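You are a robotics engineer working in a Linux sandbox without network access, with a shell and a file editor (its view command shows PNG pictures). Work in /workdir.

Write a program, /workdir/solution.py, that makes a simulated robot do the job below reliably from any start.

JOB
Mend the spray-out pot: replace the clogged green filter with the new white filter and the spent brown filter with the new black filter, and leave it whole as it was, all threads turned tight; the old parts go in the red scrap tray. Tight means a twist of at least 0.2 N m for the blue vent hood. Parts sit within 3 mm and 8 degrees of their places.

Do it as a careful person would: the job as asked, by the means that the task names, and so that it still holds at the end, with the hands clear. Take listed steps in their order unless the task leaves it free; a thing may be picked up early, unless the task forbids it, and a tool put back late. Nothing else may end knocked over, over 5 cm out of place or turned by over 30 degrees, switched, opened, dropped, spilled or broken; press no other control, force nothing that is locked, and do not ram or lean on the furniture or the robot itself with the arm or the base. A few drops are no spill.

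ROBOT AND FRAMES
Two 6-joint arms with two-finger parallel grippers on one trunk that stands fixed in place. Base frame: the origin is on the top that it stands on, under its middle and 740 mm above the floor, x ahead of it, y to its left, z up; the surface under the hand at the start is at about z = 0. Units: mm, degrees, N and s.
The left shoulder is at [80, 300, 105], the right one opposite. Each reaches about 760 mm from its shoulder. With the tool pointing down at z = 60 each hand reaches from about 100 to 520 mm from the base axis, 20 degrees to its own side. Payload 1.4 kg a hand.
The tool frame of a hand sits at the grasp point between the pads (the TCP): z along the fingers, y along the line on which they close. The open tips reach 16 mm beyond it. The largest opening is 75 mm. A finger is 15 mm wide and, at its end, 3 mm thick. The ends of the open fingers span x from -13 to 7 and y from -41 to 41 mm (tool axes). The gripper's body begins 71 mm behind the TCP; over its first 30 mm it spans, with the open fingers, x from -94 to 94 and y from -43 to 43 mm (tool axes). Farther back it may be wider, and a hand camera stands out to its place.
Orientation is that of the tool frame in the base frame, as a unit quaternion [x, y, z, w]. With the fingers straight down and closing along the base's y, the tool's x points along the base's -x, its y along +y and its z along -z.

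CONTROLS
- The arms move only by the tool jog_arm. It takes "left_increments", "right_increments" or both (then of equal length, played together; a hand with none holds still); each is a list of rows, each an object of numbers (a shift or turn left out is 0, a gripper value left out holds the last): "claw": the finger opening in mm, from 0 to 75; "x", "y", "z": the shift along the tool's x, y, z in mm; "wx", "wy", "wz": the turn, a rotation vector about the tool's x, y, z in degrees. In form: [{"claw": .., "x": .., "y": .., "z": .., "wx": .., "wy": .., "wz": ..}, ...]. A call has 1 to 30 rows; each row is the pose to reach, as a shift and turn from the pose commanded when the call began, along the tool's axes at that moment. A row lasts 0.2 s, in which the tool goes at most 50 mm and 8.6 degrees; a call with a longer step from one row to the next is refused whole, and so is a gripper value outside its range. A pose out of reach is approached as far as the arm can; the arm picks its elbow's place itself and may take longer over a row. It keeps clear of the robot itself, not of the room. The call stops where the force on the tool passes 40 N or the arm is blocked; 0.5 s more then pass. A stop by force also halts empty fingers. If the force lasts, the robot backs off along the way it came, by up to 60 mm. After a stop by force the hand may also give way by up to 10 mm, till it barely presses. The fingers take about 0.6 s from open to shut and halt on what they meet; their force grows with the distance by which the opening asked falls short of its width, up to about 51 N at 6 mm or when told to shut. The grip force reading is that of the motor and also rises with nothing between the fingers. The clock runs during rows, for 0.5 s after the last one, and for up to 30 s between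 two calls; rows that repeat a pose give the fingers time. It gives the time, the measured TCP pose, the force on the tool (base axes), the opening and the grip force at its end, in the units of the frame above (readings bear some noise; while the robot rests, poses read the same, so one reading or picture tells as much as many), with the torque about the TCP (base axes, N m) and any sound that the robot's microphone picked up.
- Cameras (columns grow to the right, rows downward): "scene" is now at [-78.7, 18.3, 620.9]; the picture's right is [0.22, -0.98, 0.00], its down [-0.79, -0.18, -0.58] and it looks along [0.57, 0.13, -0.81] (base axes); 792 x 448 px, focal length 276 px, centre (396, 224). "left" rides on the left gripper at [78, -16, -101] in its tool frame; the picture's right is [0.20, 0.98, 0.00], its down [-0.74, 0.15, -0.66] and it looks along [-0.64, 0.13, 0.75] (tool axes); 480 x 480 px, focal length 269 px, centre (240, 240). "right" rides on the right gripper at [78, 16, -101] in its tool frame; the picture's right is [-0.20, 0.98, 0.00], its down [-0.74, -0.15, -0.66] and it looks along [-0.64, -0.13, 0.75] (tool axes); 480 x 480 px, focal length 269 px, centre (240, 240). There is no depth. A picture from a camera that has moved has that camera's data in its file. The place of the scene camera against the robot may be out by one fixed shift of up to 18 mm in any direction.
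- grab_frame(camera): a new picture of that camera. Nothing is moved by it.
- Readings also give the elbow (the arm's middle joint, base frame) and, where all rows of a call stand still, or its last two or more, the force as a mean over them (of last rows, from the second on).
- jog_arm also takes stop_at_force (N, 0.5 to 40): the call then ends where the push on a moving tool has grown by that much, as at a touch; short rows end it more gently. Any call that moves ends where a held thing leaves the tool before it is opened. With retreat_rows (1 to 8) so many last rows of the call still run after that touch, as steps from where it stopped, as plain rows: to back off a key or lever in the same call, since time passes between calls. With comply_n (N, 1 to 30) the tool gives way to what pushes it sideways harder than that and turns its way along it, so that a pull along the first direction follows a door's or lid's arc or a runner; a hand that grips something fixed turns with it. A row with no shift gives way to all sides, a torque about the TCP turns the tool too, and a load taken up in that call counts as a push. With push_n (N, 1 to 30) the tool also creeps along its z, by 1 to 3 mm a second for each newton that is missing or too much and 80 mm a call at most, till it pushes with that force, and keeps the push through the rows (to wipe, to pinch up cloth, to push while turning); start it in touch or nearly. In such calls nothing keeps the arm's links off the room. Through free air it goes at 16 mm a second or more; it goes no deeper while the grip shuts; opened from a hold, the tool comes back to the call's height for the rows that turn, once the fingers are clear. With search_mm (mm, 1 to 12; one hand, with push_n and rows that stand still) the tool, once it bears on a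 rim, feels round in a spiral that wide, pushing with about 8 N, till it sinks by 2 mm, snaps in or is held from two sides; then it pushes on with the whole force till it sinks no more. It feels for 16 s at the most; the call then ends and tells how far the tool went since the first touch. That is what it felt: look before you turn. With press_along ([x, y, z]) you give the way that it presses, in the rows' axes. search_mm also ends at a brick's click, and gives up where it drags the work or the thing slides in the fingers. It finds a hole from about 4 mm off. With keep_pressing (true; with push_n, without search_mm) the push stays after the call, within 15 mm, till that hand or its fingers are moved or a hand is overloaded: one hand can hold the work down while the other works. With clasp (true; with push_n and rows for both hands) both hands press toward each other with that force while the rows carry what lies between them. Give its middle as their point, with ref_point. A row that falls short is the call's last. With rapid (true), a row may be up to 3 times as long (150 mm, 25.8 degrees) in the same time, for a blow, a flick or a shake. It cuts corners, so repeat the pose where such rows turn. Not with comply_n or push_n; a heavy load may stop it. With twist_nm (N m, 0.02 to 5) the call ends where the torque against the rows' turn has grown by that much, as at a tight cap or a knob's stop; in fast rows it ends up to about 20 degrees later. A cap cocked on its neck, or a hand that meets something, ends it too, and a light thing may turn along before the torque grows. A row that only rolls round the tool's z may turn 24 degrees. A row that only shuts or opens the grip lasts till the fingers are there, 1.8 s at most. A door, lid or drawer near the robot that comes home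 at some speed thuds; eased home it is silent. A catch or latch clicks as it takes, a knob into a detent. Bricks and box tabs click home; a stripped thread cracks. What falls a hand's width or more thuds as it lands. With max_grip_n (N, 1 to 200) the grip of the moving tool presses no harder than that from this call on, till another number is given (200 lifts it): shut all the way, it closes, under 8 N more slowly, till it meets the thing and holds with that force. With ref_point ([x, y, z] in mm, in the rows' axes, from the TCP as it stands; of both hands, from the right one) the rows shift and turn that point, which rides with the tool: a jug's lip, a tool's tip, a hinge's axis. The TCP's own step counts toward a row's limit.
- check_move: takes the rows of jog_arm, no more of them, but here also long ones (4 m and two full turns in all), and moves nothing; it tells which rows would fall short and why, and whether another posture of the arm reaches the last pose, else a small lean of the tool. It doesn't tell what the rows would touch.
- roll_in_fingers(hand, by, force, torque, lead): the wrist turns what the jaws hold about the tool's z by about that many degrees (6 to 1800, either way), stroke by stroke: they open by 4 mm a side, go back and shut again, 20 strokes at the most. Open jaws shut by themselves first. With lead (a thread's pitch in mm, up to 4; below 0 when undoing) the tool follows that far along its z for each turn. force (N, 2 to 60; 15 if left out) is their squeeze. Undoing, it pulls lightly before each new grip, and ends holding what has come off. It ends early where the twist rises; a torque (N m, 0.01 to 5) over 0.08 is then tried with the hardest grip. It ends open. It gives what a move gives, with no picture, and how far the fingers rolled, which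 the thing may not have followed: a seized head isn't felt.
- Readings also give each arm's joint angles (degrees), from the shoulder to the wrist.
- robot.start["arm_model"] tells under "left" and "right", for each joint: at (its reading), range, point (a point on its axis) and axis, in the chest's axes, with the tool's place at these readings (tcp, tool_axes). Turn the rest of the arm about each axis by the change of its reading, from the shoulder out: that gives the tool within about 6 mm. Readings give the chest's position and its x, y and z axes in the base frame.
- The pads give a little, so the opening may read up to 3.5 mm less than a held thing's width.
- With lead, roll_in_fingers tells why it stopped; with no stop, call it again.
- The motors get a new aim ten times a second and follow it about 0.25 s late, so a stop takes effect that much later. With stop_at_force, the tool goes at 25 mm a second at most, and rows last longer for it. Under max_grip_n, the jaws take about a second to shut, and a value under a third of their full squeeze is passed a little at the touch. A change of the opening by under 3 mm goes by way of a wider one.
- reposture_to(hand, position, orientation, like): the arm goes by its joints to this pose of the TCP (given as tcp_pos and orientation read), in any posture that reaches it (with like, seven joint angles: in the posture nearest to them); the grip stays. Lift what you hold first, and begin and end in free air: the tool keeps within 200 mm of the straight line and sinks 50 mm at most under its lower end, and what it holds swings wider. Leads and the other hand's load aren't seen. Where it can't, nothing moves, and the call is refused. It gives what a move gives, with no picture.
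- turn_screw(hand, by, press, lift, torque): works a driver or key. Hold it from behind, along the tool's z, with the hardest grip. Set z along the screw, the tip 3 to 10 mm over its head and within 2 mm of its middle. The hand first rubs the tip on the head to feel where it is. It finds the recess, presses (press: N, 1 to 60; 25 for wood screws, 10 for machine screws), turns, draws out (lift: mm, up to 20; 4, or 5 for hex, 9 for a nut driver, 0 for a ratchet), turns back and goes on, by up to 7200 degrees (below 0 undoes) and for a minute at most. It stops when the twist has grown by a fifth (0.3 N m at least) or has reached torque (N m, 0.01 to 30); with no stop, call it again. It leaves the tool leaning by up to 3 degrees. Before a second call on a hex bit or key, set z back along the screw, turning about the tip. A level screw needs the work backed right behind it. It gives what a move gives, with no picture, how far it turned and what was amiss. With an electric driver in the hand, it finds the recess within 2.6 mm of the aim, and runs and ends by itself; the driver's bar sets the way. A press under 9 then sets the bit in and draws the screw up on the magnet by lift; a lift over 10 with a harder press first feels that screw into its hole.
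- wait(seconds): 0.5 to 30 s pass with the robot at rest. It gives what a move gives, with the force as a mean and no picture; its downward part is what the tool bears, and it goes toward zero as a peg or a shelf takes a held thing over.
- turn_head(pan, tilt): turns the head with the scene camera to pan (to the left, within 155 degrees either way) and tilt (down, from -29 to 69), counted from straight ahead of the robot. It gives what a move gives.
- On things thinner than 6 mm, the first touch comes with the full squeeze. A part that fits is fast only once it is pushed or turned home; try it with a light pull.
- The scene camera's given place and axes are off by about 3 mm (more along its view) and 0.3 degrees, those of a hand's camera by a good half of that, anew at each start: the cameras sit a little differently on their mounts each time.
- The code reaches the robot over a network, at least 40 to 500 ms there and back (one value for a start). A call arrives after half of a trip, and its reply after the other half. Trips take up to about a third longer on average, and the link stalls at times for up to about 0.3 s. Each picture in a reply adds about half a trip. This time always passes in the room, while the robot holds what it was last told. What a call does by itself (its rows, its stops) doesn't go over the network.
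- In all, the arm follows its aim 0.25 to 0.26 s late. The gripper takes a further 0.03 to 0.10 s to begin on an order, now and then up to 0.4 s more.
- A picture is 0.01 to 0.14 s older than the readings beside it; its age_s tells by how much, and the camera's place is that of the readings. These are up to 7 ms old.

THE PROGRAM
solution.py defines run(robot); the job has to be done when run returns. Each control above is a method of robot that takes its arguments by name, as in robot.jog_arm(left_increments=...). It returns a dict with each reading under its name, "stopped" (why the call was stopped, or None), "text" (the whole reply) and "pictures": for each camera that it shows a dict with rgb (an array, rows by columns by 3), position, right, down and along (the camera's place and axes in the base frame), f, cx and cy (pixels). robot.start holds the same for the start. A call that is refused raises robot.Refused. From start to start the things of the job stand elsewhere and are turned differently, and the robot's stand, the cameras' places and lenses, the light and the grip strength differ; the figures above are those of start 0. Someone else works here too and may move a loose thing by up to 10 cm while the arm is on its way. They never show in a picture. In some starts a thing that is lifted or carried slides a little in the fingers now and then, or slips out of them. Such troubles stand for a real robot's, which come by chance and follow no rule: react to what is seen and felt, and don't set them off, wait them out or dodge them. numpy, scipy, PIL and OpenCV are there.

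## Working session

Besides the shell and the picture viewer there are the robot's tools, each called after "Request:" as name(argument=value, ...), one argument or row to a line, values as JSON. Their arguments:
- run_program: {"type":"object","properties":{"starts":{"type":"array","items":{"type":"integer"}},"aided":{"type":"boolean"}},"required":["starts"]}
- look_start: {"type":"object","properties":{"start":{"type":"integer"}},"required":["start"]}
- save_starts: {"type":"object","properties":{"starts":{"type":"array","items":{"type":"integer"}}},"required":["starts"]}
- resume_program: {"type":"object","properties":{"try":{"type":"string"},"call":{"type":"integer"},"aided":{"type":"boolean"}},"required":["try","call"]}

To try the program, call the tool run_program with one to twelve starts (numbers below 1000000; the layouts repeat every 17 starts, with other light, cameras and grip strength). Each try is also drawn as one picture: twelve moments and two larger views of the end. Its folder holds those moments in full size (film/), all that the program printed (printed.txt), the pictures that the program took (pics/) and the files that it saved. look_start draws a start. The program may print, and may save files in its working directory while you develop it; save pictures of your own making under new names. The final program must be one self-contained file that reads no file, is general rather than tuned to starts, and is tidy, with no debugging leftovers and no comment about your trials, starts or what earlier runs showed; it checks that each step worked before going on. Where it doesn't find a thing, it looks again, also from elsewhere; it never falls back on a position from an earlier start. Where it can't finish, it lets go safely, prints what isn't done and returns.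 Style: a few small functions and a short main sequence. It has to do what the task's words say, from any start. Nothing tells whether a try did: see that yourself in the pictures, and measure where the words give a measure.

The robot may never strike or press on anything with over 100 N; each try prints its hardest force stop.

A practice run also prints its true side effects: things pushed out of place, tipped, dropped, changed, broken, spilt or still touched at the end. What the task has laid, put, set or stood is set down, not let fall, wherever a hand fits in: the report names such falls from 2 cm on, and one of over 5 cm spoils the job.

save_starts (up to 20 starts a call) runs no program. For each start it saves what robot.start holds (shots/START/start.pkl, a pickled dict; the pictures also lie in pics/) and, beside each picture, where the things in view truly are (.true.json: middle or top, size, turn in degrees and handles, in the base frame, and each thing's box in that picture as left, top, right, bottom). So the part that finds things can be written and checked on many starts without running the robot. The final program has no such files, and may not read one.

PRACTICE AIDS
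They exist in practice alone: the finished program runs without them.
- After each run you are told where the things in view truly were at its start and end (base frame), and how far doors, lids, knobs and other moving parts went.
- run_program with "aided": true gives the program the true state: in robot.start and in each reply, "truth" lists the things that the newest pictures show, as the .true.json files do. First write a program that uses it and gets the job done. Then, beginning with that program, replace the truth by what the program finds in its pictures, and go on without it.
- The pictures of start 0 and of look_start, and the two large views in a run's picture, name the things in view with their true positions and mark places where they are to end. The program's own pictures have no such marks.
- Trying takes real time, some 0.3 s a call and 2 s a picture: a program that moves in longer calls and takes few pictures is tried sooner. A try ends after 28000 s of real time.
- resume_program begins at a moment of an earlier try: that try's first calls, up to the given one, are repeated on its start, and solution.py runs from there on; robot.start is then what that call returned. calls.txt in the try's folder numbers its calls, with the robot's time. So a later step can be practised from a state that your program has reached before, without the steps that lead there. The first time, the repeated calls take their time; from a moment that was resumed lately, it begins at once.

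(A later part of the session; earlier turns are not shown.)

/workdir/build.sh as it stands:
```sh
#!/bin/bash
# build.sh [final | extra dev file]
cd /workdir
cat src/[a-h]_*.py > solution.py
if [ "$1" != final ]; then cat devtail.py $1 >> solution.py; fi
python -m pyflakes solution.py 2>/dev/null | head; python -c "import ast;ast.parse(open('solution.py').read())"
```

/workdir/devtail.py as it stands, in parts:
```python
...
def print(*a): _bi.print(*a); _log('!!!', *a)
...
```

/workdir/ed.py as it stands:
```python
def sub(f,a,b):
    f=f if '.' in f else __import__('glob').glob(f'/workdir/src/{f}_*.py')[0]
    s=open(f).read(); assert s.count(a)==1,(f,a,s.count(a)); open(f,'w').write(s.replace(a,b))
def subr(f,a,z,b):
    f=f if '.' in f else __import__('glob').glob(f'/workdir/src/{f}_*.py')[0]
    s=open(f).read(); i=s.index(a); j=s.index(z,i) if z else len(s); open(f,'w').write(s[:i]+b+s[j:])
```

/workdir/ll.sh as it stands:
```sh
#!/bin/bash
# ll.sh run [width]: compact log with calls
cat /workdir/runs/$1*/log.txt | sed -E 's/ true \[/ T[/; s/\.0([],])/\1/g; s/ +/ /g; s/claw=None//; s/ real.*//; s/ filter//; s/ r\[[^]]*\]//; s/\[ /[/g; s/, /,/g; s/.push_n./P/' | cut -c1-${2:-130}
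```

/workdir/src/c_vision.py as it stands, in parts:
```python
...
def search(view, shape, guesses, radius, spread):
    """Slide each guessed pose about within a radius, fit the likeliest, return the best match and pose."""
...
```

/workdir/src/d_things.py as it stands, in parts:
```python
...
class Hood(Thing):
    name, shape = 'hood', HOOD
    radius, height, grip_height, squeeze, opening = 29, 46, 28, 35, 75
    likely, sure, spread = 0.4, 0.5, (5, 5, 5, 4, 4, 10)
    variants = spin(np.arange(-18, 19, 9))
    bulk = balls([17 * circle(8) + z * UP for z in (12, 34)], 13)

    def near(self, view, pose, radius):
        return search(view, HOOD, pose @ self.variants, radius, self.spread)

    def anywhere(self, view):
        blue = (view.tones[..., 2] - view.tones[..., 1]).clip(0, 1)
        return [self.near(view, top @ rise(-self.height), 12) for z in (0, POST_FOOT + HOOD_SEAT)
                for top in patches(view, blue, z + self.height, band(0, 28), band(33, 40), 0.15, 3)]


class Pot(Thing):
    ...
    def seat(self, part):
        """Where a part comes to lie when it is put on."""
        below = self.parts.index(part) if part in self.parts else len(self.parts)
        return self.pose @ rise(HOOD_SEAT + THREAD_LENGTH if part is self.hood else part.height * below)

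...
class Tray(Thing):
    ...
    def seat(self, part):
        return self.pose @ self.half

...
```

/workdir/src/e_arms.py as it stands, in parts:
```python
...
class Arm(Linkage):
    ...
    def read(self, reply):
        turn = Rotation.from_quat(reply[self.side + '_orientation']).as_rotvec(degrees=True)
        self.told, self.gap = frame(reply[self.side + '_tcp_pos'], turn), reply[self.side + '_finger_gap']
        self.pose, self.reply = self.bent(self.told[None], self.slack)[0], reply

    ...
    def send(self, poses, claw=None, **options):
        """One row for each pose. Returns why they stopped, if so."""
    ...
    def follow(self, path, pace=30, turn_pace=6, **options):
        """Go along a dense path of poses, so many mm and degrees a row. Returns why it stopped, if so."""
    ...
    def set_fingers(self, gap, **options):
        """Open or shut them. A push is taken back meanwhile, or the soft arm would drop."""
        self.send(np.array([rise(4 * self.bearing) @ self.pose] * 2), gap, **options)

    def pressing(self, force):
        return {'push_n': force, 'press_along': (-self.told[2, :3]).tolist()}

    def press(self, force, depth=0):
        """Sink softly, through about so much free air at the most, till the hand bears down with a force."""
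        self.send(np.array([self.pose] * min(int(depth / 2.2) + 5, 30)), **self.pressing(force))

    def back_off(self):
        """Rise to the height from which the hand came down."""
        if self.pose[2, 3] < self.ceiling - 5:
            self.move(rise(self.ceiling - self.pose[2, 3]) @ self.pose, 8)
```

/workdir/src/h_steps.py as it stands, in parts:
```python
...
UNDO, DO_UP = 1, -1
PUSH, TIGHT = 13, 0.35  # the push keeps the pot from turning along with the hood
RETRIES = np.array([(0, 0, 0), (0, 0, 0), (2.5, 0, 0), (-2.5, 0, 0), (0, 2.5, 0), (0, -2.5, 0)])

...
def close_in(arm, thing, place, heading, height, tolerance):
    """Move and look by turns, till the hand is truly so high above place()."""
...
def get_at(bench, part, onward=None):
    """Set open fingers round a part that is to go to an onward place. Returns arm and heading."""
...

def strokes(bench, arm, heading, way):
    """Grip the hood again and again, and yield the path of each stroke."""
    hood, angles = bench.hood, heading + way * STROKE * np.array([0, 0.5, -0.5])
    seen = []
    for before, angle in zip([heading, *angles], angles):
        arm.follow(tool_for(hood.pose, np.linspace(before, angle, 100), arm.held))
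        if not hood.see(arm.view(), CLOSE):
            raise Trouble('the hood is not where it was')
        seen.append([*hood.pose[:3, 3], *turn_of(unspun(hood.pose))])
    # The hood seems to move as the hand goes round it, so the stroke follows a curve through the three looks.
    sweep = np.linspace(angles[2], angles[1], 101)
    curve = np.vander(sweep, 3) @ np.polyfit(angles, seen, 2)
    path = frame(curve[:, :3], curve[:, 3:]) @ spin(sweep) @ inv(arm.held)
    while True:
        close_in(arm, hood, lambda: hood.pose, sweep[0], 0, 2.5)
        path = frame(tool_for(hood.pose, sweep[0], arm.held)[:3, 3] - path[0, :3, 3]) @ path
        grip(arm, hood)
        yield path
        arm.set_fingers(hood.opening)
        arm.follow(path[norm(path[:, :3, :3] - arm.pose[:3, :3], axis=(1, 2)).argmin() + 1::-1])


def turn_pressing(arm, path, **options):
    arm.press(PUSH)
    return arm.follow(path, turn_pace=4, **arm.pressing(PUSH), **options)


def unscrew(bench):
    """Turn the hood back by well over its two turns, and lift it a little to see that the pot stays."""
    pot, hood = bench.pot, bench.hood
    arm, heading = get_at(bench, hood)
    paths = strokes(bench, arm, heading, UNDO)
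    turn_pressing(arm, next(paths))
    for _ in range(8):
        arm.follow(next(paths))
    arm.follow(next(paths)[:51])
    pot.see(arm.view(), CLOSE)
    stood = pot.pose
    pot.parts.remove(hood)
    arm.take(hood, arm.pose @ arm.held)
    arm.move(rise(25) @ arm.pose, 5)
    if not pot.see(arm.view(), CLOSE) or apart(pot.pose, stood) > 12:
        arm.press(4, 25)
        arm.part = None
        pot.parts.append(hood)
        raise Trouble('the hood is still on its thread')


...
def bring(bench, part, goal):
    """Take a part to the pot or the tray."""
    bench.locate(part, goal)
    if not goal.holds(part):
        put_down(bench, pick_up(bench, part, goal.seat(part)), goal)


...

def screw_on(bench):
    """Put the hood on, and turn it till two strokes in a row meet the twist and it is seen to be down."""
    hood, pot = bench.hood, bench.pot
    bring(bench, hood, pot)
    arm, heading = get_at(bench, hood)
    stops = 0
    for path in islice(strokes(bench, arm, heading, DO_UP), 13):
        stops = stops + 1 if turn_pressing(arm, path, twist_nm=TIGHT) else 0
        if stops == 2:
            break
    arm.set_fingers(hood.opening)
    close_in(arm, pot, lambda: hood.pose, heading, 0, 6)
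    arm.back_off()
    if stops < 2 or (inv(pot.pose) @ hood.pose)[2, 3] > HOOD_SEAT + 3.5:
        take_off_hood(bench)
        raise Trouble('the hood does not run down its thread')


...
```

```bash
cd /workdir; ./ll.sh 017_start6 150 | grep -n "^==\|!!!" | tr '\n' ';' | cut -c1-1500; echo; ./ll.sh 017_start6 160 | awk '/put_on_post \[.white/{c++} c==1' | head -64
```

```text
1:== survey [] #0;16:== take_off_hood [] #4;17:== unscrew [] #4;109:== free_hands [] #88;111:== put_down ['free spot'] #90;121:== bring ['brown','scrap tray'] #99;122:== pick_up ['brown'] #99;134:== put_down ['scrap tray'] #109;146:== bring ['green','scrap tray'] #118;147:== pick_up ['green'] #118;159:== put_down ['scrap tray'] #128;171:== bring ['white','pot'] #137;172:== pick_up ['white'] #137;187:== put_down ['pot'] #151;194:== put_on_post ['white'] #155;255:!!! the white does not go onto the pot;256:== free_hands [] #191;258:== put_down ['free spot'] #193;268:== bring ['white','pot'] #202;269:== pick_up ['white'] #202;280:== put_down ['pot'] #212;287:== put_on_post ['white'] #216;348:!!! the white does not go onto the pot;349:== free_hands [] #252;351:== put_down ['free spot'] #254;361:== bring ['white','pot'] #263;362:== pick_up ['white'] #263;373:== put_down ['pot'] #273;380:== put_on_post ['white'] #277;395:== bring ['black','pot'] #286;396:== pick_up ['black'] #286;409:== put_down ['pot'] #298;416:== put_on_post ['black'] #302;431:== screw_on [] #311;432:== bring ['hood','pot'] #311;433:== pick_up ['hood'] #311;444:== put_down ['pot'] #321;451:== put_on_post ['hood'] #325;532:!!! the hood does not go onto the pot;533:== free_hands [] #371;535:== put_down ['free spot'] #373;545:== screw_on [] #382;546:== bring ['hood','pot'] #382;547:== pick_up ['hood'] #382;558:== put_down ['pot'] #392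;565:== put_on_post ['hood'] #396;636:== take_off_hood [] #450;637:== unscrew [] #45

== put_on_post ['white'] #155
 #156 t260 r n1  p[209.2 -144.8 179.9] e[-1.7 -1.5 1.1] F[0.8,-0.7,1.1] T[0,0.02,0.01] g44.2 
 v45 #157 held white m=0.62 [208.6 -144.8 158.6] t[-0.2 1.1] h62 T[205,-140,166] yaw -79.0 tilt 1 tones [-64. 6. -6.] rim -92
 held white at [3.1 0.7 0.5] lean 18.9 side -2.4
 v45 #157 pot m=0.55 [210.3 -143.1 104.1] t[-0.2 0.5] h-58 T[187,-107,71] yaw -60.0 tilt 0
 #158 t261 r n2  p[210.1 -143.4 166.6] e[-0.9 -0.5 -0.7] F[1.7,0.1,1.8] T[-0.01,0.07,0.02] g44.2 
 v46 #159 held white m=0.60 [209.7 -142.5 145.1] t[0.3 0.5] h62 T[206,-138,152] yaw -79.0 tilt 1 tones [-66. 6. -7.] rim -92
 held white at [2.5 1.2 1. ] lean 18.4 side -2.6
 v46 #159 pot m=0.55 [210.2 -142.9 104.8] t[-0.3 0.4] h-58 T[187,-107,71] yaw -60.0 tilt 0
 #160 t262 r n1  p[210.8 -143.6 164.1] e[-0. -0.2 0.8] F[0.6,-0.3,1.4] T[0,0.08,0.02] g44.2 
 #161 t267 r n21  {P: 4} p[210.3 -144.7 138.5] e[-0.5 -1.1 -25.6] F[0.9,1.4,1.9] T[-0.08,0.03,0.01] g44.2 
 #162 t269 r n4  p[212.6 -141. 179.5] e[1.7 2.4 0.1] F[-1,-1.8,-2.9] T[0.07,-0.05,0.04] g44.2 
 v47 #163 held white m=0.61 [212.2 -141.1 158.9] t[-0.5 -0.5] h61 T[209,-136,166] yaw -79.0 tilt 1 tones [-63. 5. -4.] rim -93
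 held white at [3.1 1. -0.3] lean 18.8 side -2.0
 v47 #163 pot m=0.55 [210.1 -143.1 104.3] t[-0.1 0.4] h-58 T[187,-107,71] yaw -60.0 tilt 0
 #164 t270 r n2  p[209.8 -145.5 166.7] e[-1.3 -2.5 -0.2] F[0.9,2,2.5] T[-0.04,0.01,-0.05] g44.2 
 v48 #165 held white m=0.58 [209.6 -144.4 145. ] t[0.3 1.2] h61 T[206,-140,153] yaw -79.0 tilt 2 tones [-68. 7. -7.] rim -88
 held white at [2.2 1. 1.2] lean 18.5 side -2.8
 v48 #165 pot m=0.56 [210.5 -143.5 104.8] t[-0. 0.4] h-59 T[187,-107,71] yaw -60.0 tilt 0
 #166 t271 r n1  p[210.2 -143.3 164.8] e[-0.5 1.2 1.2] F[1.6,1.1,2.1] T[0,0.07,0] g44.2 
 #167 t276 r n21  {P: 4} p[209.7 -144.6 138.4] e[-0.5 -1.3 -26.4] F[2,1.7,2] T[0.02,0.06,-0.01] g44.2 
 #168 t278 r n4  p[214. -139.9 179.8] e[2. 2.4 0.3] F[-0.4,-2.1,-3.1] T[0.02,0.01,0.04] g44.2 
 v49 #169 held white m=0.62 [213.7 -139.8 159.1] t[-0.4 -0.2] h62 T[210,-134,166] yaw -79.0 tilt 1 tones [-58. 5. -3.] rim -93
 held white at [2.9 0.9 -0.1] lean 18.9 side -2.0
 v49 #169 pot m=0.56 [210.2 -143.4 104.7] t[-0.5 0.6] h-59 T[187,-107,71] yaw -60.0 tilt 0
 #170 t279 r n2  p[211.7 -141.8 166.9] e[-0.8 -1. -0.5] F[1.8,0.5,1.5] T[-0.05,0.01,-0.01] g44.2 
 v50 #171 held white m=0.60 [211.3 -141.5 145.3] t[-0.9 0.8] h61 T[208,-136,153] yaw -79.0 tilt 2 tones [-66. 6. -6.] rim -85
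 held white at [2.7 0.9 0.9] lean 19.1 side -2.4
 v50 #171 pot m=0.54 [210.3 -143.2 104.6] t[-0.2 0.5] h-59 T[187,-107,71] yaw -60.0 tilt 0
 #172 t280 r n1  p[212.1 -141.2 163.5] e[0.1 0.1 0.3] F[0.6,2.3,1.2] T[-0.06,0.04,0.02] g44.2 
 #173 t285 r n21  {P: 4} p[209.5 -144.1 144.6] e[-2.6 -2.9 -18.8] F[1.5,0.2,2.2] T[-0.04,0.04,0] g44.2 
 #174 t286 r n3  p[212.4 -142.6 180.1] e[2.6 3. 0.9] F[-0.9,-0.4,-3.3] T[0.03,-0.05,0.01] g44.2 
 v51 #175 held white m=0.62 [212.1 -142.9 159.8] t[-0.8 0.2] h61 T[208,-137,166] yaw -80.0 tilt 2 tones [-50. 2. -0.] rim -89
 held white at [3.1 0.6 -0.6] lean 20.1 side -2.1
 v51 #175 pot m=0.55 [210.8 -143.8 104.8] t[-0.3 0.6] h-59 T[187,-107,71] yaw -60.0 tilt 0
 #176 t288 r n2  p[210.3 -146.6 166.7] e[-0.2 -1. -0.4] F[0.8,1.9,2] T[-0.01,0.02,-0.05] g44.2 
 v52 #177 held white m=0.61 [209.7 -146.3 145.6] t[-0.7 1. ] h61 T[206,-141,153] yaw -79.0 tilt 2 tones [-55. 3. -3.] rim -93
 held white at [3.1 1.1 0.3] lean 20.6 side -2.5
 v52 #177 pot m=0.55 [210.3 -143.5 104.9] t[-0.2 0.4] h-59 T[187,-107,71] yaw -60.0 tilt 0
 #178 t290 r n1  p[209.7 -145.9 163.3] e[-0. 0.1 0.3] F[1.7,0.6,1.7] T[-0.03,-0.01,0] g44.2 
 #179 t294 r n21  {P: 4} p[209.8 -146. 133. ] e[0.1 -0.1 -30.3] F[1.3,0.7,1.1] T[-0.06,0.02,-0.03] g44.2 
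 #180 t296 r n4  p[209.4 -141.4 178.4] e[0.5 1.2 -0.5] F[-1.2,-1.7,-2.1] T[0.02,-0.02,0.01] g44.2 
 v53 #181 held white m=0.65 [209.2 -141. 157.8] t[0. 0.1] h62 T[206,-136,164] yaw -79.0 tilt 1 tones [-48. 2. 0.] rim -92
 held white at [3. 0.9 -0.1] lean 20.3 side -2.2
 v53 #181 pot m=0.54 [210.1 -143.2 105. ] t[-0.2 0.4] h-59 T[187,-107,71] yaw -60.0 tilt 0
 #182 t297 r n1  p[208.6 -143.7 168.8] e[0.1 -1.6 1.1] F[0,0.8,0.5] T[-0.03,0.03,0.02] g44.2 
 v54 #183 held white m=0.62 [208.1 -142.9 147.6] t[-0.1 0.8] h61 T[204,-137,155] yaw -79.0 tilt 1 tones [-48. 2. -1.] rim -90
 held white at [2.8 1.1 0.5] lean 20.6 side -2.5
 v54 #183 pot m=0.54 [210.7 -143.7 104.9] t[-0.3 0.5] h-59 T[187,-107,71] yaw -60.0 tilt 0
 #184 t298 r n1  p[208.1 -142. 163.6] e[-1. 1. 0.5] F[2.7,0.1,2.5] T[-0.01,0.02,0.02] g44.2 
 #185 t303 r n21  {P: 4} p[208.5 -143.9 136. ] e[0.4 -1.8 -27.6] F[0.8,0.2,1.7] T[-0.05,0,0.01] g44.2 
 #186 t305 r n4  p[214.4 -143.5 178.1] e[0.8 1.9 -0.9] F[-2.1,0,-1.7] T[0.06,-0.05,-0.04] g44.2 
 v55 #187 held white m=0.62 [214.5 -143.1 157.7] t[0.2 -0.5] h61 T[210,-137,164] yaw -80.0 tilt 0 tones [-52. 3. -0.] rim -98
 held white at [2.9 0.8 -0.3] lean 20.3 side -2.3
 v55 #187 pot m=0.54 [210.8 -143.5 104.9] t[-0.4 0.6] h-59 T[187,-107,71] yaw -60.0 tilt 0
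 #188 t306 r n1  p[213.1 -145.2 168.5] e[-0.7 -0.5 1.3] F[-1.1,0,1.1] T[0,0,-0.01] g44.2 
 v56 #189 held white m=0.61 [212.4 -144.8 147.3] t[-0.6 1.4] h61 T[209,-139,155] yaw -79.0 tilt 2 tones [-58. 4. -3.] rim -93
 held white at [3. 1. 0.4] lean 20.6 side -2.5
 v56 #189 pot m=0.55 [210.5 -143.6 104.8] t[-0.1 0.4] h-59 T[187,-107,71] yaw -60.0 tilt 0
 #190 t308 r n1  p[212.8 -144.5 162.1] e[-0.5 0.7 -1. ] F[1.9,1.8,2] T[-0.01,0.05,-0.03] g44.2 
 #191 t312 r n21  {P: 4} p[210.5 -146.3 141.3] e[-2.3 -1.7 -20.8] F[0.7,1.9,2.4] T[-0.07,0.04,0.01] g44.2 
!!! the white does not go onto the pot
== free_hands [] #191
 #192 t314 r n6  p[211.9 -144.2 188.1] e[1.4 2. 0.2] F[-1,-1.3,-2] T[0.06,0.05,0.02] g44.2 
```

```bash
cd /workdir; ./ll.sh 017_start6 160 | sed -n '451,532p;565,600p' | grep -v "^ held" | grep -B3 "P: 4" | cut -c1-140; for s in 2 3 4 5 7 13 16; do echo "start $s"; ./ll.sh 017_start$s 160 | awk '/== put_on_post/{on=1; print $3 $4} /== (bring|screw|free|pick|put_down)/{on=0} on && /P: 4/' | sed -E 's/.* e\[([^]]*)\] F\[([^]]*)\].*/e \1 F \2/' | tr '\n' ';'; echo; done
```

```text
 v99 #329 held hood m=0.70 [209.7 -145.2 149.8] t[-1. 1.1] h72 T[206,-139,172] yaw 50.0 tilt 1
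 v99 #329 pot m=0.46 [211.1 -142.9 107.6] t[-0.8 0.8] h-59 T[187,-107,71] yaw -60.0 tilt 0
 #330 t486 r n1  p[212.3 -143. 183.9] e[0.3 -0.3 -0.4] F[2.3,1.2,1] T[-0.02,0.05,-0.03] g56.8 
 #331 t491 r n22  {P: 4} p[211.1 -143.2 177.1] e[-1.2 -0.2 -6.8] F[-0.4,-1.1,1.7] T[-0.01,0.03,-0.01] g56.8 
--
 v102 #337 held hood m=0.70 [210.1 -141.7 148.9] t[-0.8 0.9] h27 T[207,-137,171] yaw 50.0 tilt 1
 v102 #337 pot m=0.47 [210.7 -142.6 107.6] t[-0.6 0.5] h-59 T[187,-107,71] yaw -60.0 tilt 0
 #338 t496 r n1  p[211.6 -142.8 185.2] e[0.8 0.4 0.4] F[1.6,1.5,1.4] T[-0.01,0.02,0.01] g56.8 
 #339 t501 r n22  {P: 4} p[211.3 -143. 161.7] e[-0.3 -0.2 -23.5] F[2.4,1.4,1.1] T[-0.06,0.01,0.04] g56.4 
--
 v106 #347 held hood m=0.72 [209.9 -142.7 146.3] t[0.6 0. ] h27 T[206,-138,169] yaw 50.0 tilt 0
 v106 #347 pot m=0.47 [208.7 -144.6 100.9] t[0.1 1.7] h-73 T[187,-107,71] yaw -60.0 tilt 0
 #348 t508 r n1  p[211.8 -144.4 179.8] e[0.3 0.3 1.7] F[0.6,0.9,2.4] T[-0.04,0.01,0.01] g56.4 
 #349 t514 r n22  {P: 4} p[211.7 -145.1 155.9] e[-0.1 -0.7 -23.9] F[1.8,1.3,0.7] T[-0.04,0.02,-0.02] g56.4 
--
 v110 #357 held hood m=0.70 [207.7 -146.5 142.8] t[-0.1 1.5] h27 T[204,-141,165] yaw 50.0 tilt 1
 v110 #357 pot m=0.59 [212.8 -142.1 104.5] t[0. 0.3] h-50 T[187,-107,71] yaw -60.0 tilt 0
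 #358 t520 r n1  p[209.6 -144.7 181.9] e[-0.7 0.7 0.2] F[1.4,0.6,1.5] T[0,0.03,0.03] g56.4 
 #359 t526 r n22  {P: 4} p[209.6 -144.7 157.4] e[0. 0. -24.5] F[1.1,0.6,0.7] T[-0.01,0.02,0] g56.4 
--
 v112 #363 held hood m=0.72 [209.8 -141.8 147.3] t[-0.5 0.5] h72 T[206,-136,169] yaw 50.0 tilt 0
 v112 #363 pot m=0.50 [213.3 -141.7 104. ] t[0.6 -0.2] h-49 T[187,-107,71] yaw -60.0 tilt 0
 #364 t530 r n1  p[209.9 -142.8 181. ] e[-0.6 -0.7 0.4] F[1.1,1.7,0.5] T[-0.07,-0.04,-0.05] g56.4 
 #365 t535 r n22  {P: 4} p[209.7 -143.2 178.3] e[-0.2 -0.4 -2.7] F[1.1,-0.3,7.4] T[-0.12,0.07,0] g56.4 
--
 v114 #369 held hood m=0.69 [212.4 -145.6 148.3] t[-0.1 0.2] h72 T[209,-140,170] yaw 50.0 tilt 0
 v114 #369 pot m=0.49 [212.3 -141.6 104.7] t[0.7 -0.3] h-49 T[187,-107,71] yaw -60.0 tilt 0
 #370 t538 r n1  p[212.7 -145.5 182.2] e[-0.2 -0.2 0.3] F[0.6,2.4,1.2] T[-0.04,0.02,0] g56.4 
 #371 t544 r n22  {P: 4} p[211.6 -146.4 178.3] e[-1.1 -0.9 -3.8] F[-0.3,0,5.6] T[-0.1,0.09,-0.01] g56.4 
--
 v123 #400 held hood m=0.72 [212.1 -140.9 148.7] t[0.2 0.4] h25 T[208,-136,171] yaw 48.0 tilt 0
 v123 #400 pot m=0.53 [212. -142.6 106. ] t[0.4 0.1] h-51 T[187,-107,71] yaw -60.0 tilt 0
 #401 t576 r n1  p[212.8 -142.8 181.4] e[0.8 1. -0.8] F[1.4,2.4,2.2] T[-0.04,-0.02,-0.02] g56.4 
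 #402 t581 r n22  {P: 4} p[213.3 -142.6 176.4] e[0.5 0.2 -5. ] F[-0.3,-0.5,6.7] T[-0.12,0.12,-0.02] g56.4 
--
 v125 #406 held hood m=0.71 [210.1 -143.5 148.7] t[0. 0.6] h24 T[207,-139,171] yaw 47.0 tilt 0
 v125 #406 pot m=0.58 [211.3 -141.8 106.3] t[0.4 -0. ] h-51 T[187,-107,71] yaw -60.0 tilt 0
 #407 t585 r n1  p[211.4 -143.7 182.5] e[0. -0.7 0.2] F[1.9,0.5,2.2] T[-0.05,0.06,0.03] g56.4 
 #408 t590 r n22  {P: 4} p[211.3 -143.4 146.2] e[-0.2 0.3 -36.3] F[0.8,1.1,4.1] T[-0.11,0.08,0] g56.4 
start 2
['white']#145;e 0.6 1.7 -35.3 F -0.7,-1.4,1.5;['black']#168;e -0.8 2.5 -17.9 F -0.1,-1.2,1.3;['hood']#194;e -1. 1.5 -38.  F -0.6,-0.7,12.1;
start 3
['white']#155;e -0.2 -0.5 -35.2 F 0,-1.7,0.2;['black']#178;e -0.1 -0.3 -20.2 F 1.6,-2.7,6.5;['hood']#201;e -0.4 -1.3 -41.  F 0.6,-4.5,6.3;
start 4
['white']#145;e -0.6 -1.4 -32.9 F 2.6,2.4,3.3;['black']#169;e 1. -1.9 -23.3 F 2.8,-2.9,5.5;['hood']#198;e -0. 0.2 -3.4 F -0.5,-0.5,5.2;e 0.4 -0.3 -36.5 F 1.2,0.7,4.7;['hood']#369;e 0. 0.1 -37.3 F 2.3,2.2,2.1;
start 5
['white']#149;e -0.6 -0.9 -33.1 F 5.1,2.8,2.3;['black']#197;e -1.5 -0.6 -14.7 F -1.8,-0.4,-1.6;e -0.9 -0.3 -22.1 F 2.1,2.2,4.6;['hood']#226;e -1.1 -0. -39.  F 2.1,1.6,4.7;
start 7
['white']#150;e -0.3 0.3 -37.3 F 1.9,-2.6,5.3;['black']#173;e 0.4 0. -21.8 F 0.9,-2.1,5.9;['hood']#199;e -1. 0.1 -34.3 F 1.5,1.8,6.9;
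start 13
['white']#148;e -0.1 1.1 -36.4 F 2.1,-4.1,2.2;['black']#215;e -0.3 0.6 -25.  F 1,-3.7,5.6;['hood']#243;e 0.6 -0.2 -37.4 F 0.9,1.9,2.2;
start 16
['white']#147;e -1.7 -1.4 -33.8 F 2.4,1.1,1.3;['black']#317;e -1.8 -1. -20.5 F 0.5,-0.2,1.1;['hood']#340;e -1. -0. -33.5 F 1.9,1.6,1.1;
```

```bash
cd /workdir; grep -l search_mm *.py src_old/* runs/*/solution.py 2>/dev/null | head; grep -h -i "felt\|spiral\|since the first touch" runs/*/log.txt runs/*/printed.txt 2>/dev/null | head -10 | cut -c1-300; cat ovs.py; python ovs.py 017_start6 3 1 0,0,960,960 98 99 102 112 123 125 2>&1 | tail -2
```

```text
exp2.py
runs/012_start0/solution.py
      TEXT the left tool went since the first touch: [1.5, -5.1, -15.3]
      TEXT the left tool went since the first touch: [1.6, -2.6, -0.3]
      TEXT the left tool went since the first touch: [0.2, 0.2, 0.9]
import sys,cv2,numpy as np
from dv import sheet
# ovs.py run ncols scale crop(480 units) idx...
run,nc,sc=sys.argv[1],int(sys.argv[2]),float(sys.argv[3]); c=[2*int(x) for x in sys.argv[4].split(',')]
import glob
run=glob.glob(f'/workdir/runs/{run}*')[0]; ims=[]
for i in map(int,sys.argv[5:]):
    im=cv2.imread(f'{run}/ov/{i:03d}.jpg'); head=im[:20,:500].copy()
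    if im.shape[1]>1000: im=im[:,312:1272]
    im=cv2.resize(im[c[1]:c[3],c[0]:c[2]],None,fx=sc/2,fy=sc/2,interpolation=cv2.INTER_AREA if sc<2 else cv2.INTER_CUBIC)
    w=min(im.shape[1],300); im[:20,:w]=head[:,:w]; ims.append(im)
sheet(ims,nc)
```

```bash
cd /workdir; python ovs.py 017_start6 3 1.5 80,100,400,420 98 99 102 112 123 125; grep -B6 -A3 "since the first touch" runs/012_start0/log.txt | cut -c1-200 | head -50
```

```text
  #31 t328 l n2 claw=None  p[282.9 -41.4 171.8] e[-0.  -0.5 -2.7] r[ 0.2 -0.   0.2] F[3.3, -5.2, 2.5] T[0.04, 0.01, -0.03] g43.9 
    v14 #32 held white filter m=0.50 [285.9 -44.7 151.6] t[-1.7 -1.8] h-56 true [284.0, -35.0, 155.0] yaw 177.0 tilt 3 tones [-28.   3.   2.]
    held white filter at [-0.3  0.9  0.8] lean 19.7 side -1.8
    v14 #32 pot m=0.57 [286.2 -48.8 113.7] t[-2.4 -1.6] h-109 true [297.0, -3.0, 71.0] yaw -107.0 tilt 0
  #33 t329 l n1 claw=None  p[284.  -39.2 170.7] e[0.7 1.  0.8] r[ 0.1 -0.3  0.5] F[1.7, -4.1, 1.8] T[0.03, 0.01, 0.03] g43.9 
  #34 t338 l n15 claw=None {'push_n': 5, 'search_mm': 5} p[283.6 -45.4 147.8] e[ -0.4  -6.2 -22.9] r[-1.7 -0.5 -0.6] F[0.4, 0.9, 0.3] T[0.04, 0.08, -0.02] g43.9 stopped in row 15 (left hand): it sank 
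      TEXT the left tool went since the first touch: [1.5, -5.1, -15.3]
    v15 #35 held white filter m=0.56 [286.4 -50.3 128.3] t[-9.4 -5.3] h-56 true [286.0, -38.0, 132.0] yaw 178.0 tilt 12 tones [-21.   2.   3.]
    held white filter at [-0.3  0.2  0.3] lean 13.7 side -1.4
    v15 #35 pot m=0.63 [284.8 -48.8 113.7] t[-2.5 -1.7] h-109 true [297.0, -3.0, 71.0] yaw -107.0 tilt 0
--
  #39 t342 l n2 claw=None  p[279.8 -46.3 173.6] e[0.8 0.6 0.2] r[-0.   0.   0.5] F[-4.9, 5.5, -3.3] T[-0.02, -0.04, 0.02] g43.9 
    v17 #40 held white filter m=0.50 [280.6 -48.4 153.1] t[-1.8  0.4] h-56 true [279.0, -40.0, 160.0] yaw 178.0 tilt 4 tones [-40.   3.   2.]
    held white filter at [-0.6  0.9  0.6] lean 11.7 side -3.7
    v17 #40 pot m=0.57 [286.5 -48.3 110.6] t[-2.4 -0.9] h-108 true [297.0, -3.0, 71.0] yaw -107.0 tilt 0
  #41 t344 l n1 claw=None  p[279.3 -45.6 166.1] e[-1.   0.3 -1. ] r[ 0.6  0.6 -0. ] F[2.8, -4.0, 2.5] T[0.01, 0.09, 0.03] g43.9 
  #42 t361 l n15 claw=None {'push_n': 5, 'search_mm': 5} p[279.1 -49.3 160.1] e[-0.2 -3.7 -6. ] r[ 2.1 -0.3 -0.3] F[0.6, 4.8, 8.6] T[0.14, 0.0, -0.02] g43.9 
      TEXT the left tool went since the first touch: [1.6, -2.6, -0.3]
    v18 #43 held white filter m=0.54 [279.6 -50.2 140. ] t[1.  0.1] h-56 true [281.0, -40.0, 147.0] yaw 178.0 tilt 2 tones [-47.   3.   1.]
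    held white filter at [-0.   0.6  0. ] lean 12.5 side -3.5
    v18 #43 pot m=0.60 [283.7 -50.4 109.7] t[-2.5 -0.7] h-109 true [297.0, -3.0, 71.0] yaw -107.0 tilt 0
--
  #47 t365 l n1 claw=None  p[284.6 -46.4 171.9] e[-1.5  0.5  0.1] r[-0.1  0.6 -0. ] F[2.1, -5.4, 2.8] T[0.01, 0.01, 0.0] g43.9 
    v20 #48 held white filter m=0.46 [284.5 -48.4 152.4] t[-2.4  2.8] h-56 true [284.0, -40.0, 157.0] yaw 178.0 tilt 4 tones [-34.   1.   3.]
    held white filter at [ 0.1  0.3 -0.5] lean 13.8 side -0.9
    v20 #48 pot m=0.59 [287.1 -48.2 111.2] t[-2.3 -1. ] h-108 true [297.0, -3.0, 71.0] yaw -107.0 tilt 0
  #49 t367 l n1 claw=None  p[286.5 -45.4 167.2] e[0.6 0.8 0.5] r[-0.4 -0.2 -0.3] F[4.4, -4.9, 2.9] T[-0.02, 0.04, -0.07] g43.9 
  #50 t387 l n15 claw=None {'push_n': 5, 'search_mm': 5} p[287.8 -44.5 129.7] e[  1.3   0.9 -37.5] r[-1.7  2.3 -0.2] F[-4.1, -0.8, 8.2] T[0.12, -0.06, -0.02] g43.9 
      TEXT the left tool went since the first touch: [0.2, 0.2, 0.9]
    v21 #51 held white filter m=0.40 [287.3 -47.  111.9] t[-5.9  1.2] h-56 true [286.0, -38.0, 116.0] yaw 178.0 tilt 4 tones [-27.   1.   4.]
    held white filter at [ 0.4 -0.4 -2.2] lean 12.5 side -0.0
    v21 #51 pot m=0.62 [287.2 -46.1 110.8] t[-2.1 -1.4] h-108 true [297.0, -3.0, 71.0] yaw -107.0 tilt 0
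```

View /workdir/pics/z.png

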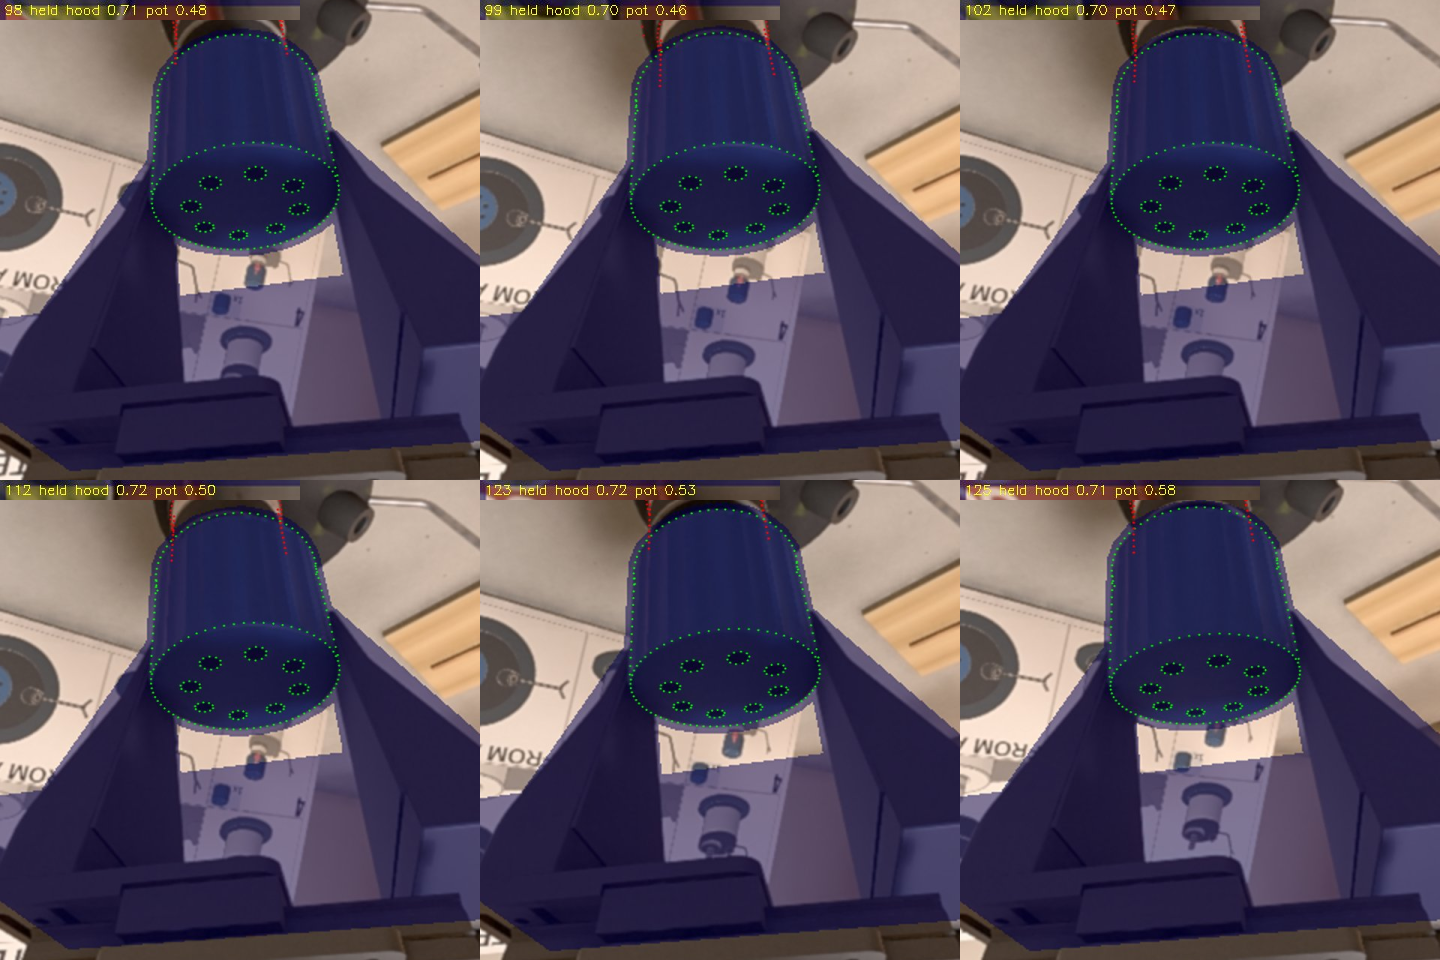

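```bash
cd /workdir; cat > /tmp/e1.py <<'EOF'
import sys; sys.path.insert(0,'/workdir')
from ed import *
subr('e', "    def press(self, force, depth=0):", "    def back_off", '''    def press(self, force, depth=0):
        """Sink softly, through about so much free air, till the hand bears down with a force."""
        for _ in range(4):
            height = self.pose[2, 3]
            self.send(np.array([self.pose] * min(int(depth / 2.2) + 5, 30)), **self.pressing(force))
            sunk = height - self.pose[2, 3]
            depth -= sunk
            if min(sunk, depth) < 2.5:
                return

''')
sub('d', "29, 46, 28, 35, 75", "29, 46, 28, 45, 75")
sub('h', '''PUSH, TIGHT = 13, 0.35  # the push keeps the pot from turning along with the hood
''', '''PUSH = 13  # keeps the pot from turning along with the hood
FREE_STROKES = 8  # the thread has two turns
TIGHT = 0.5  # as read, with the friction of the joints in it
''')
sub('h', "        arm.follow(path[norm(path[:, :3, :3] - arm.pose[:3, :3], axis=(1, 2)).argmin() + 1::-1])\n",
 "        arm.follow(path[progress(arm, path) + 1::-1])\n")
sub('h', "def strokes(bench, arm, heading, way):", '''def progress(arm, path):
    return norm(path[:, :3, :3] - arm.pose[:3, :3], axis=(1, 2)).argmin()


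def strokes(bench, arm, heading, way):''')
subr('h', "def turn_pressing", "def unscrew", '''def turn_briskly(arm, path, **options):
    arm.press(PUSH)
    return arm.follow(path, turn_pace=4, **arm.pressing(PUSH), **options)


def turn_tight(arm, path):
    """Do the rest of a stroke in small steps, and read the twist after each. Returns whether it is tight."""
    arm.press(PUSH)
    marks = path[progress(arm, path)::4]
    for step in inv(marks[:-1]) @ marks[1:]:
        arm.send(np.array([arm.pose @ step] * 3), **arm.pressing(PUSH))
        if arm.reply[arm.side + '_ft_torque'][2] >= TIGHT:
            return True
    return False


''')
sub('h', '''    turn_pressing(arm, next(paths))
    for _ in range(8):
        arm.follow(next(paths))
''', '''    for path in islice(paths, FREE_STROKES + 1):
        turn_briskly(arm, path)
''')
subr('h', "def screw_on", "    arm.set_fingers(hood.opening)\n    close_in(arm, pot", '''def screw_on(bench):
    """Put the hood on, turn it till it is tight, and see that it has gone down to its seat."""
    hood, pot = bench.hood, bench.pot
    bring(bench, hood, pot)
    arm, heading = get_at(bench, hood)
    paths = enumerate(islice(strokes(bench, arm, heading, DO_UP), FREE_STROKES + 3))
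    tight = any((count >= FREE_STROKES or turn_briskly(arm, path, twist_nm=0.4)) and turn_tight(arm, path)
                for count, path in paths)
''')
sub('h', "if stops < 2 or", "if not tight or")
EOF
python /tmp/e1.py && ./build.sh && cat > t_tw.py <<'EOF'
import re,sys,glob
for f in sorted(sum([glob.glob(f'runs/{a}*/log.txt') for a in sys.argv[1:]],[])):
    L=open(f).read().split('\n'); out=[]; last=None; tot=0; pend=None; pot=[]; on=False
    for l in L:
        if l.startswith('== put_on_post') and 'hood' in l: tot=0; last=None; out.append('\n    '); on=True
        m=re.search(r' (hood|pot) m=.*true \[([^\]]*)\] yaw (\S+) tilt (\S+)',l)
        if m and m[1]=='pot':
            y=round(float(m[3]))
            if not pot or pot[-1]!=y: pot.append(y)
        if m and m[1]=='hood' and 'held' not in l:
            y=float(m[3]); z=float(m[2].split(',')[2])
            if pend is not None and last is not None:
                d=(last-y+90)%360-90; tot+=d; out.append(f'{tot:.0f}{pend}'); pend=None
            last=y
        if 'twist_nm' in l:
            s=re.search(r'stopped in row (\d+)',l); T=re.search(r'T\[([^\]]*)\]',l)[1].split(',')[2]
            pend=f'(r{s[1]})' if s else ''
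        if on and ' n3 ' in l and "'push_n': 13" in l:
            out.append('['+re.search(r'T\[([^\]]*)\]',l)[1].split(',')[2].strip()+']'); pend=pend or ''
        if l.startswith('!!!'): out.append('!')
    print(f.split('/')[1],'pot',pot,' '.join(out))
EOF
```

```text
(no output)
```

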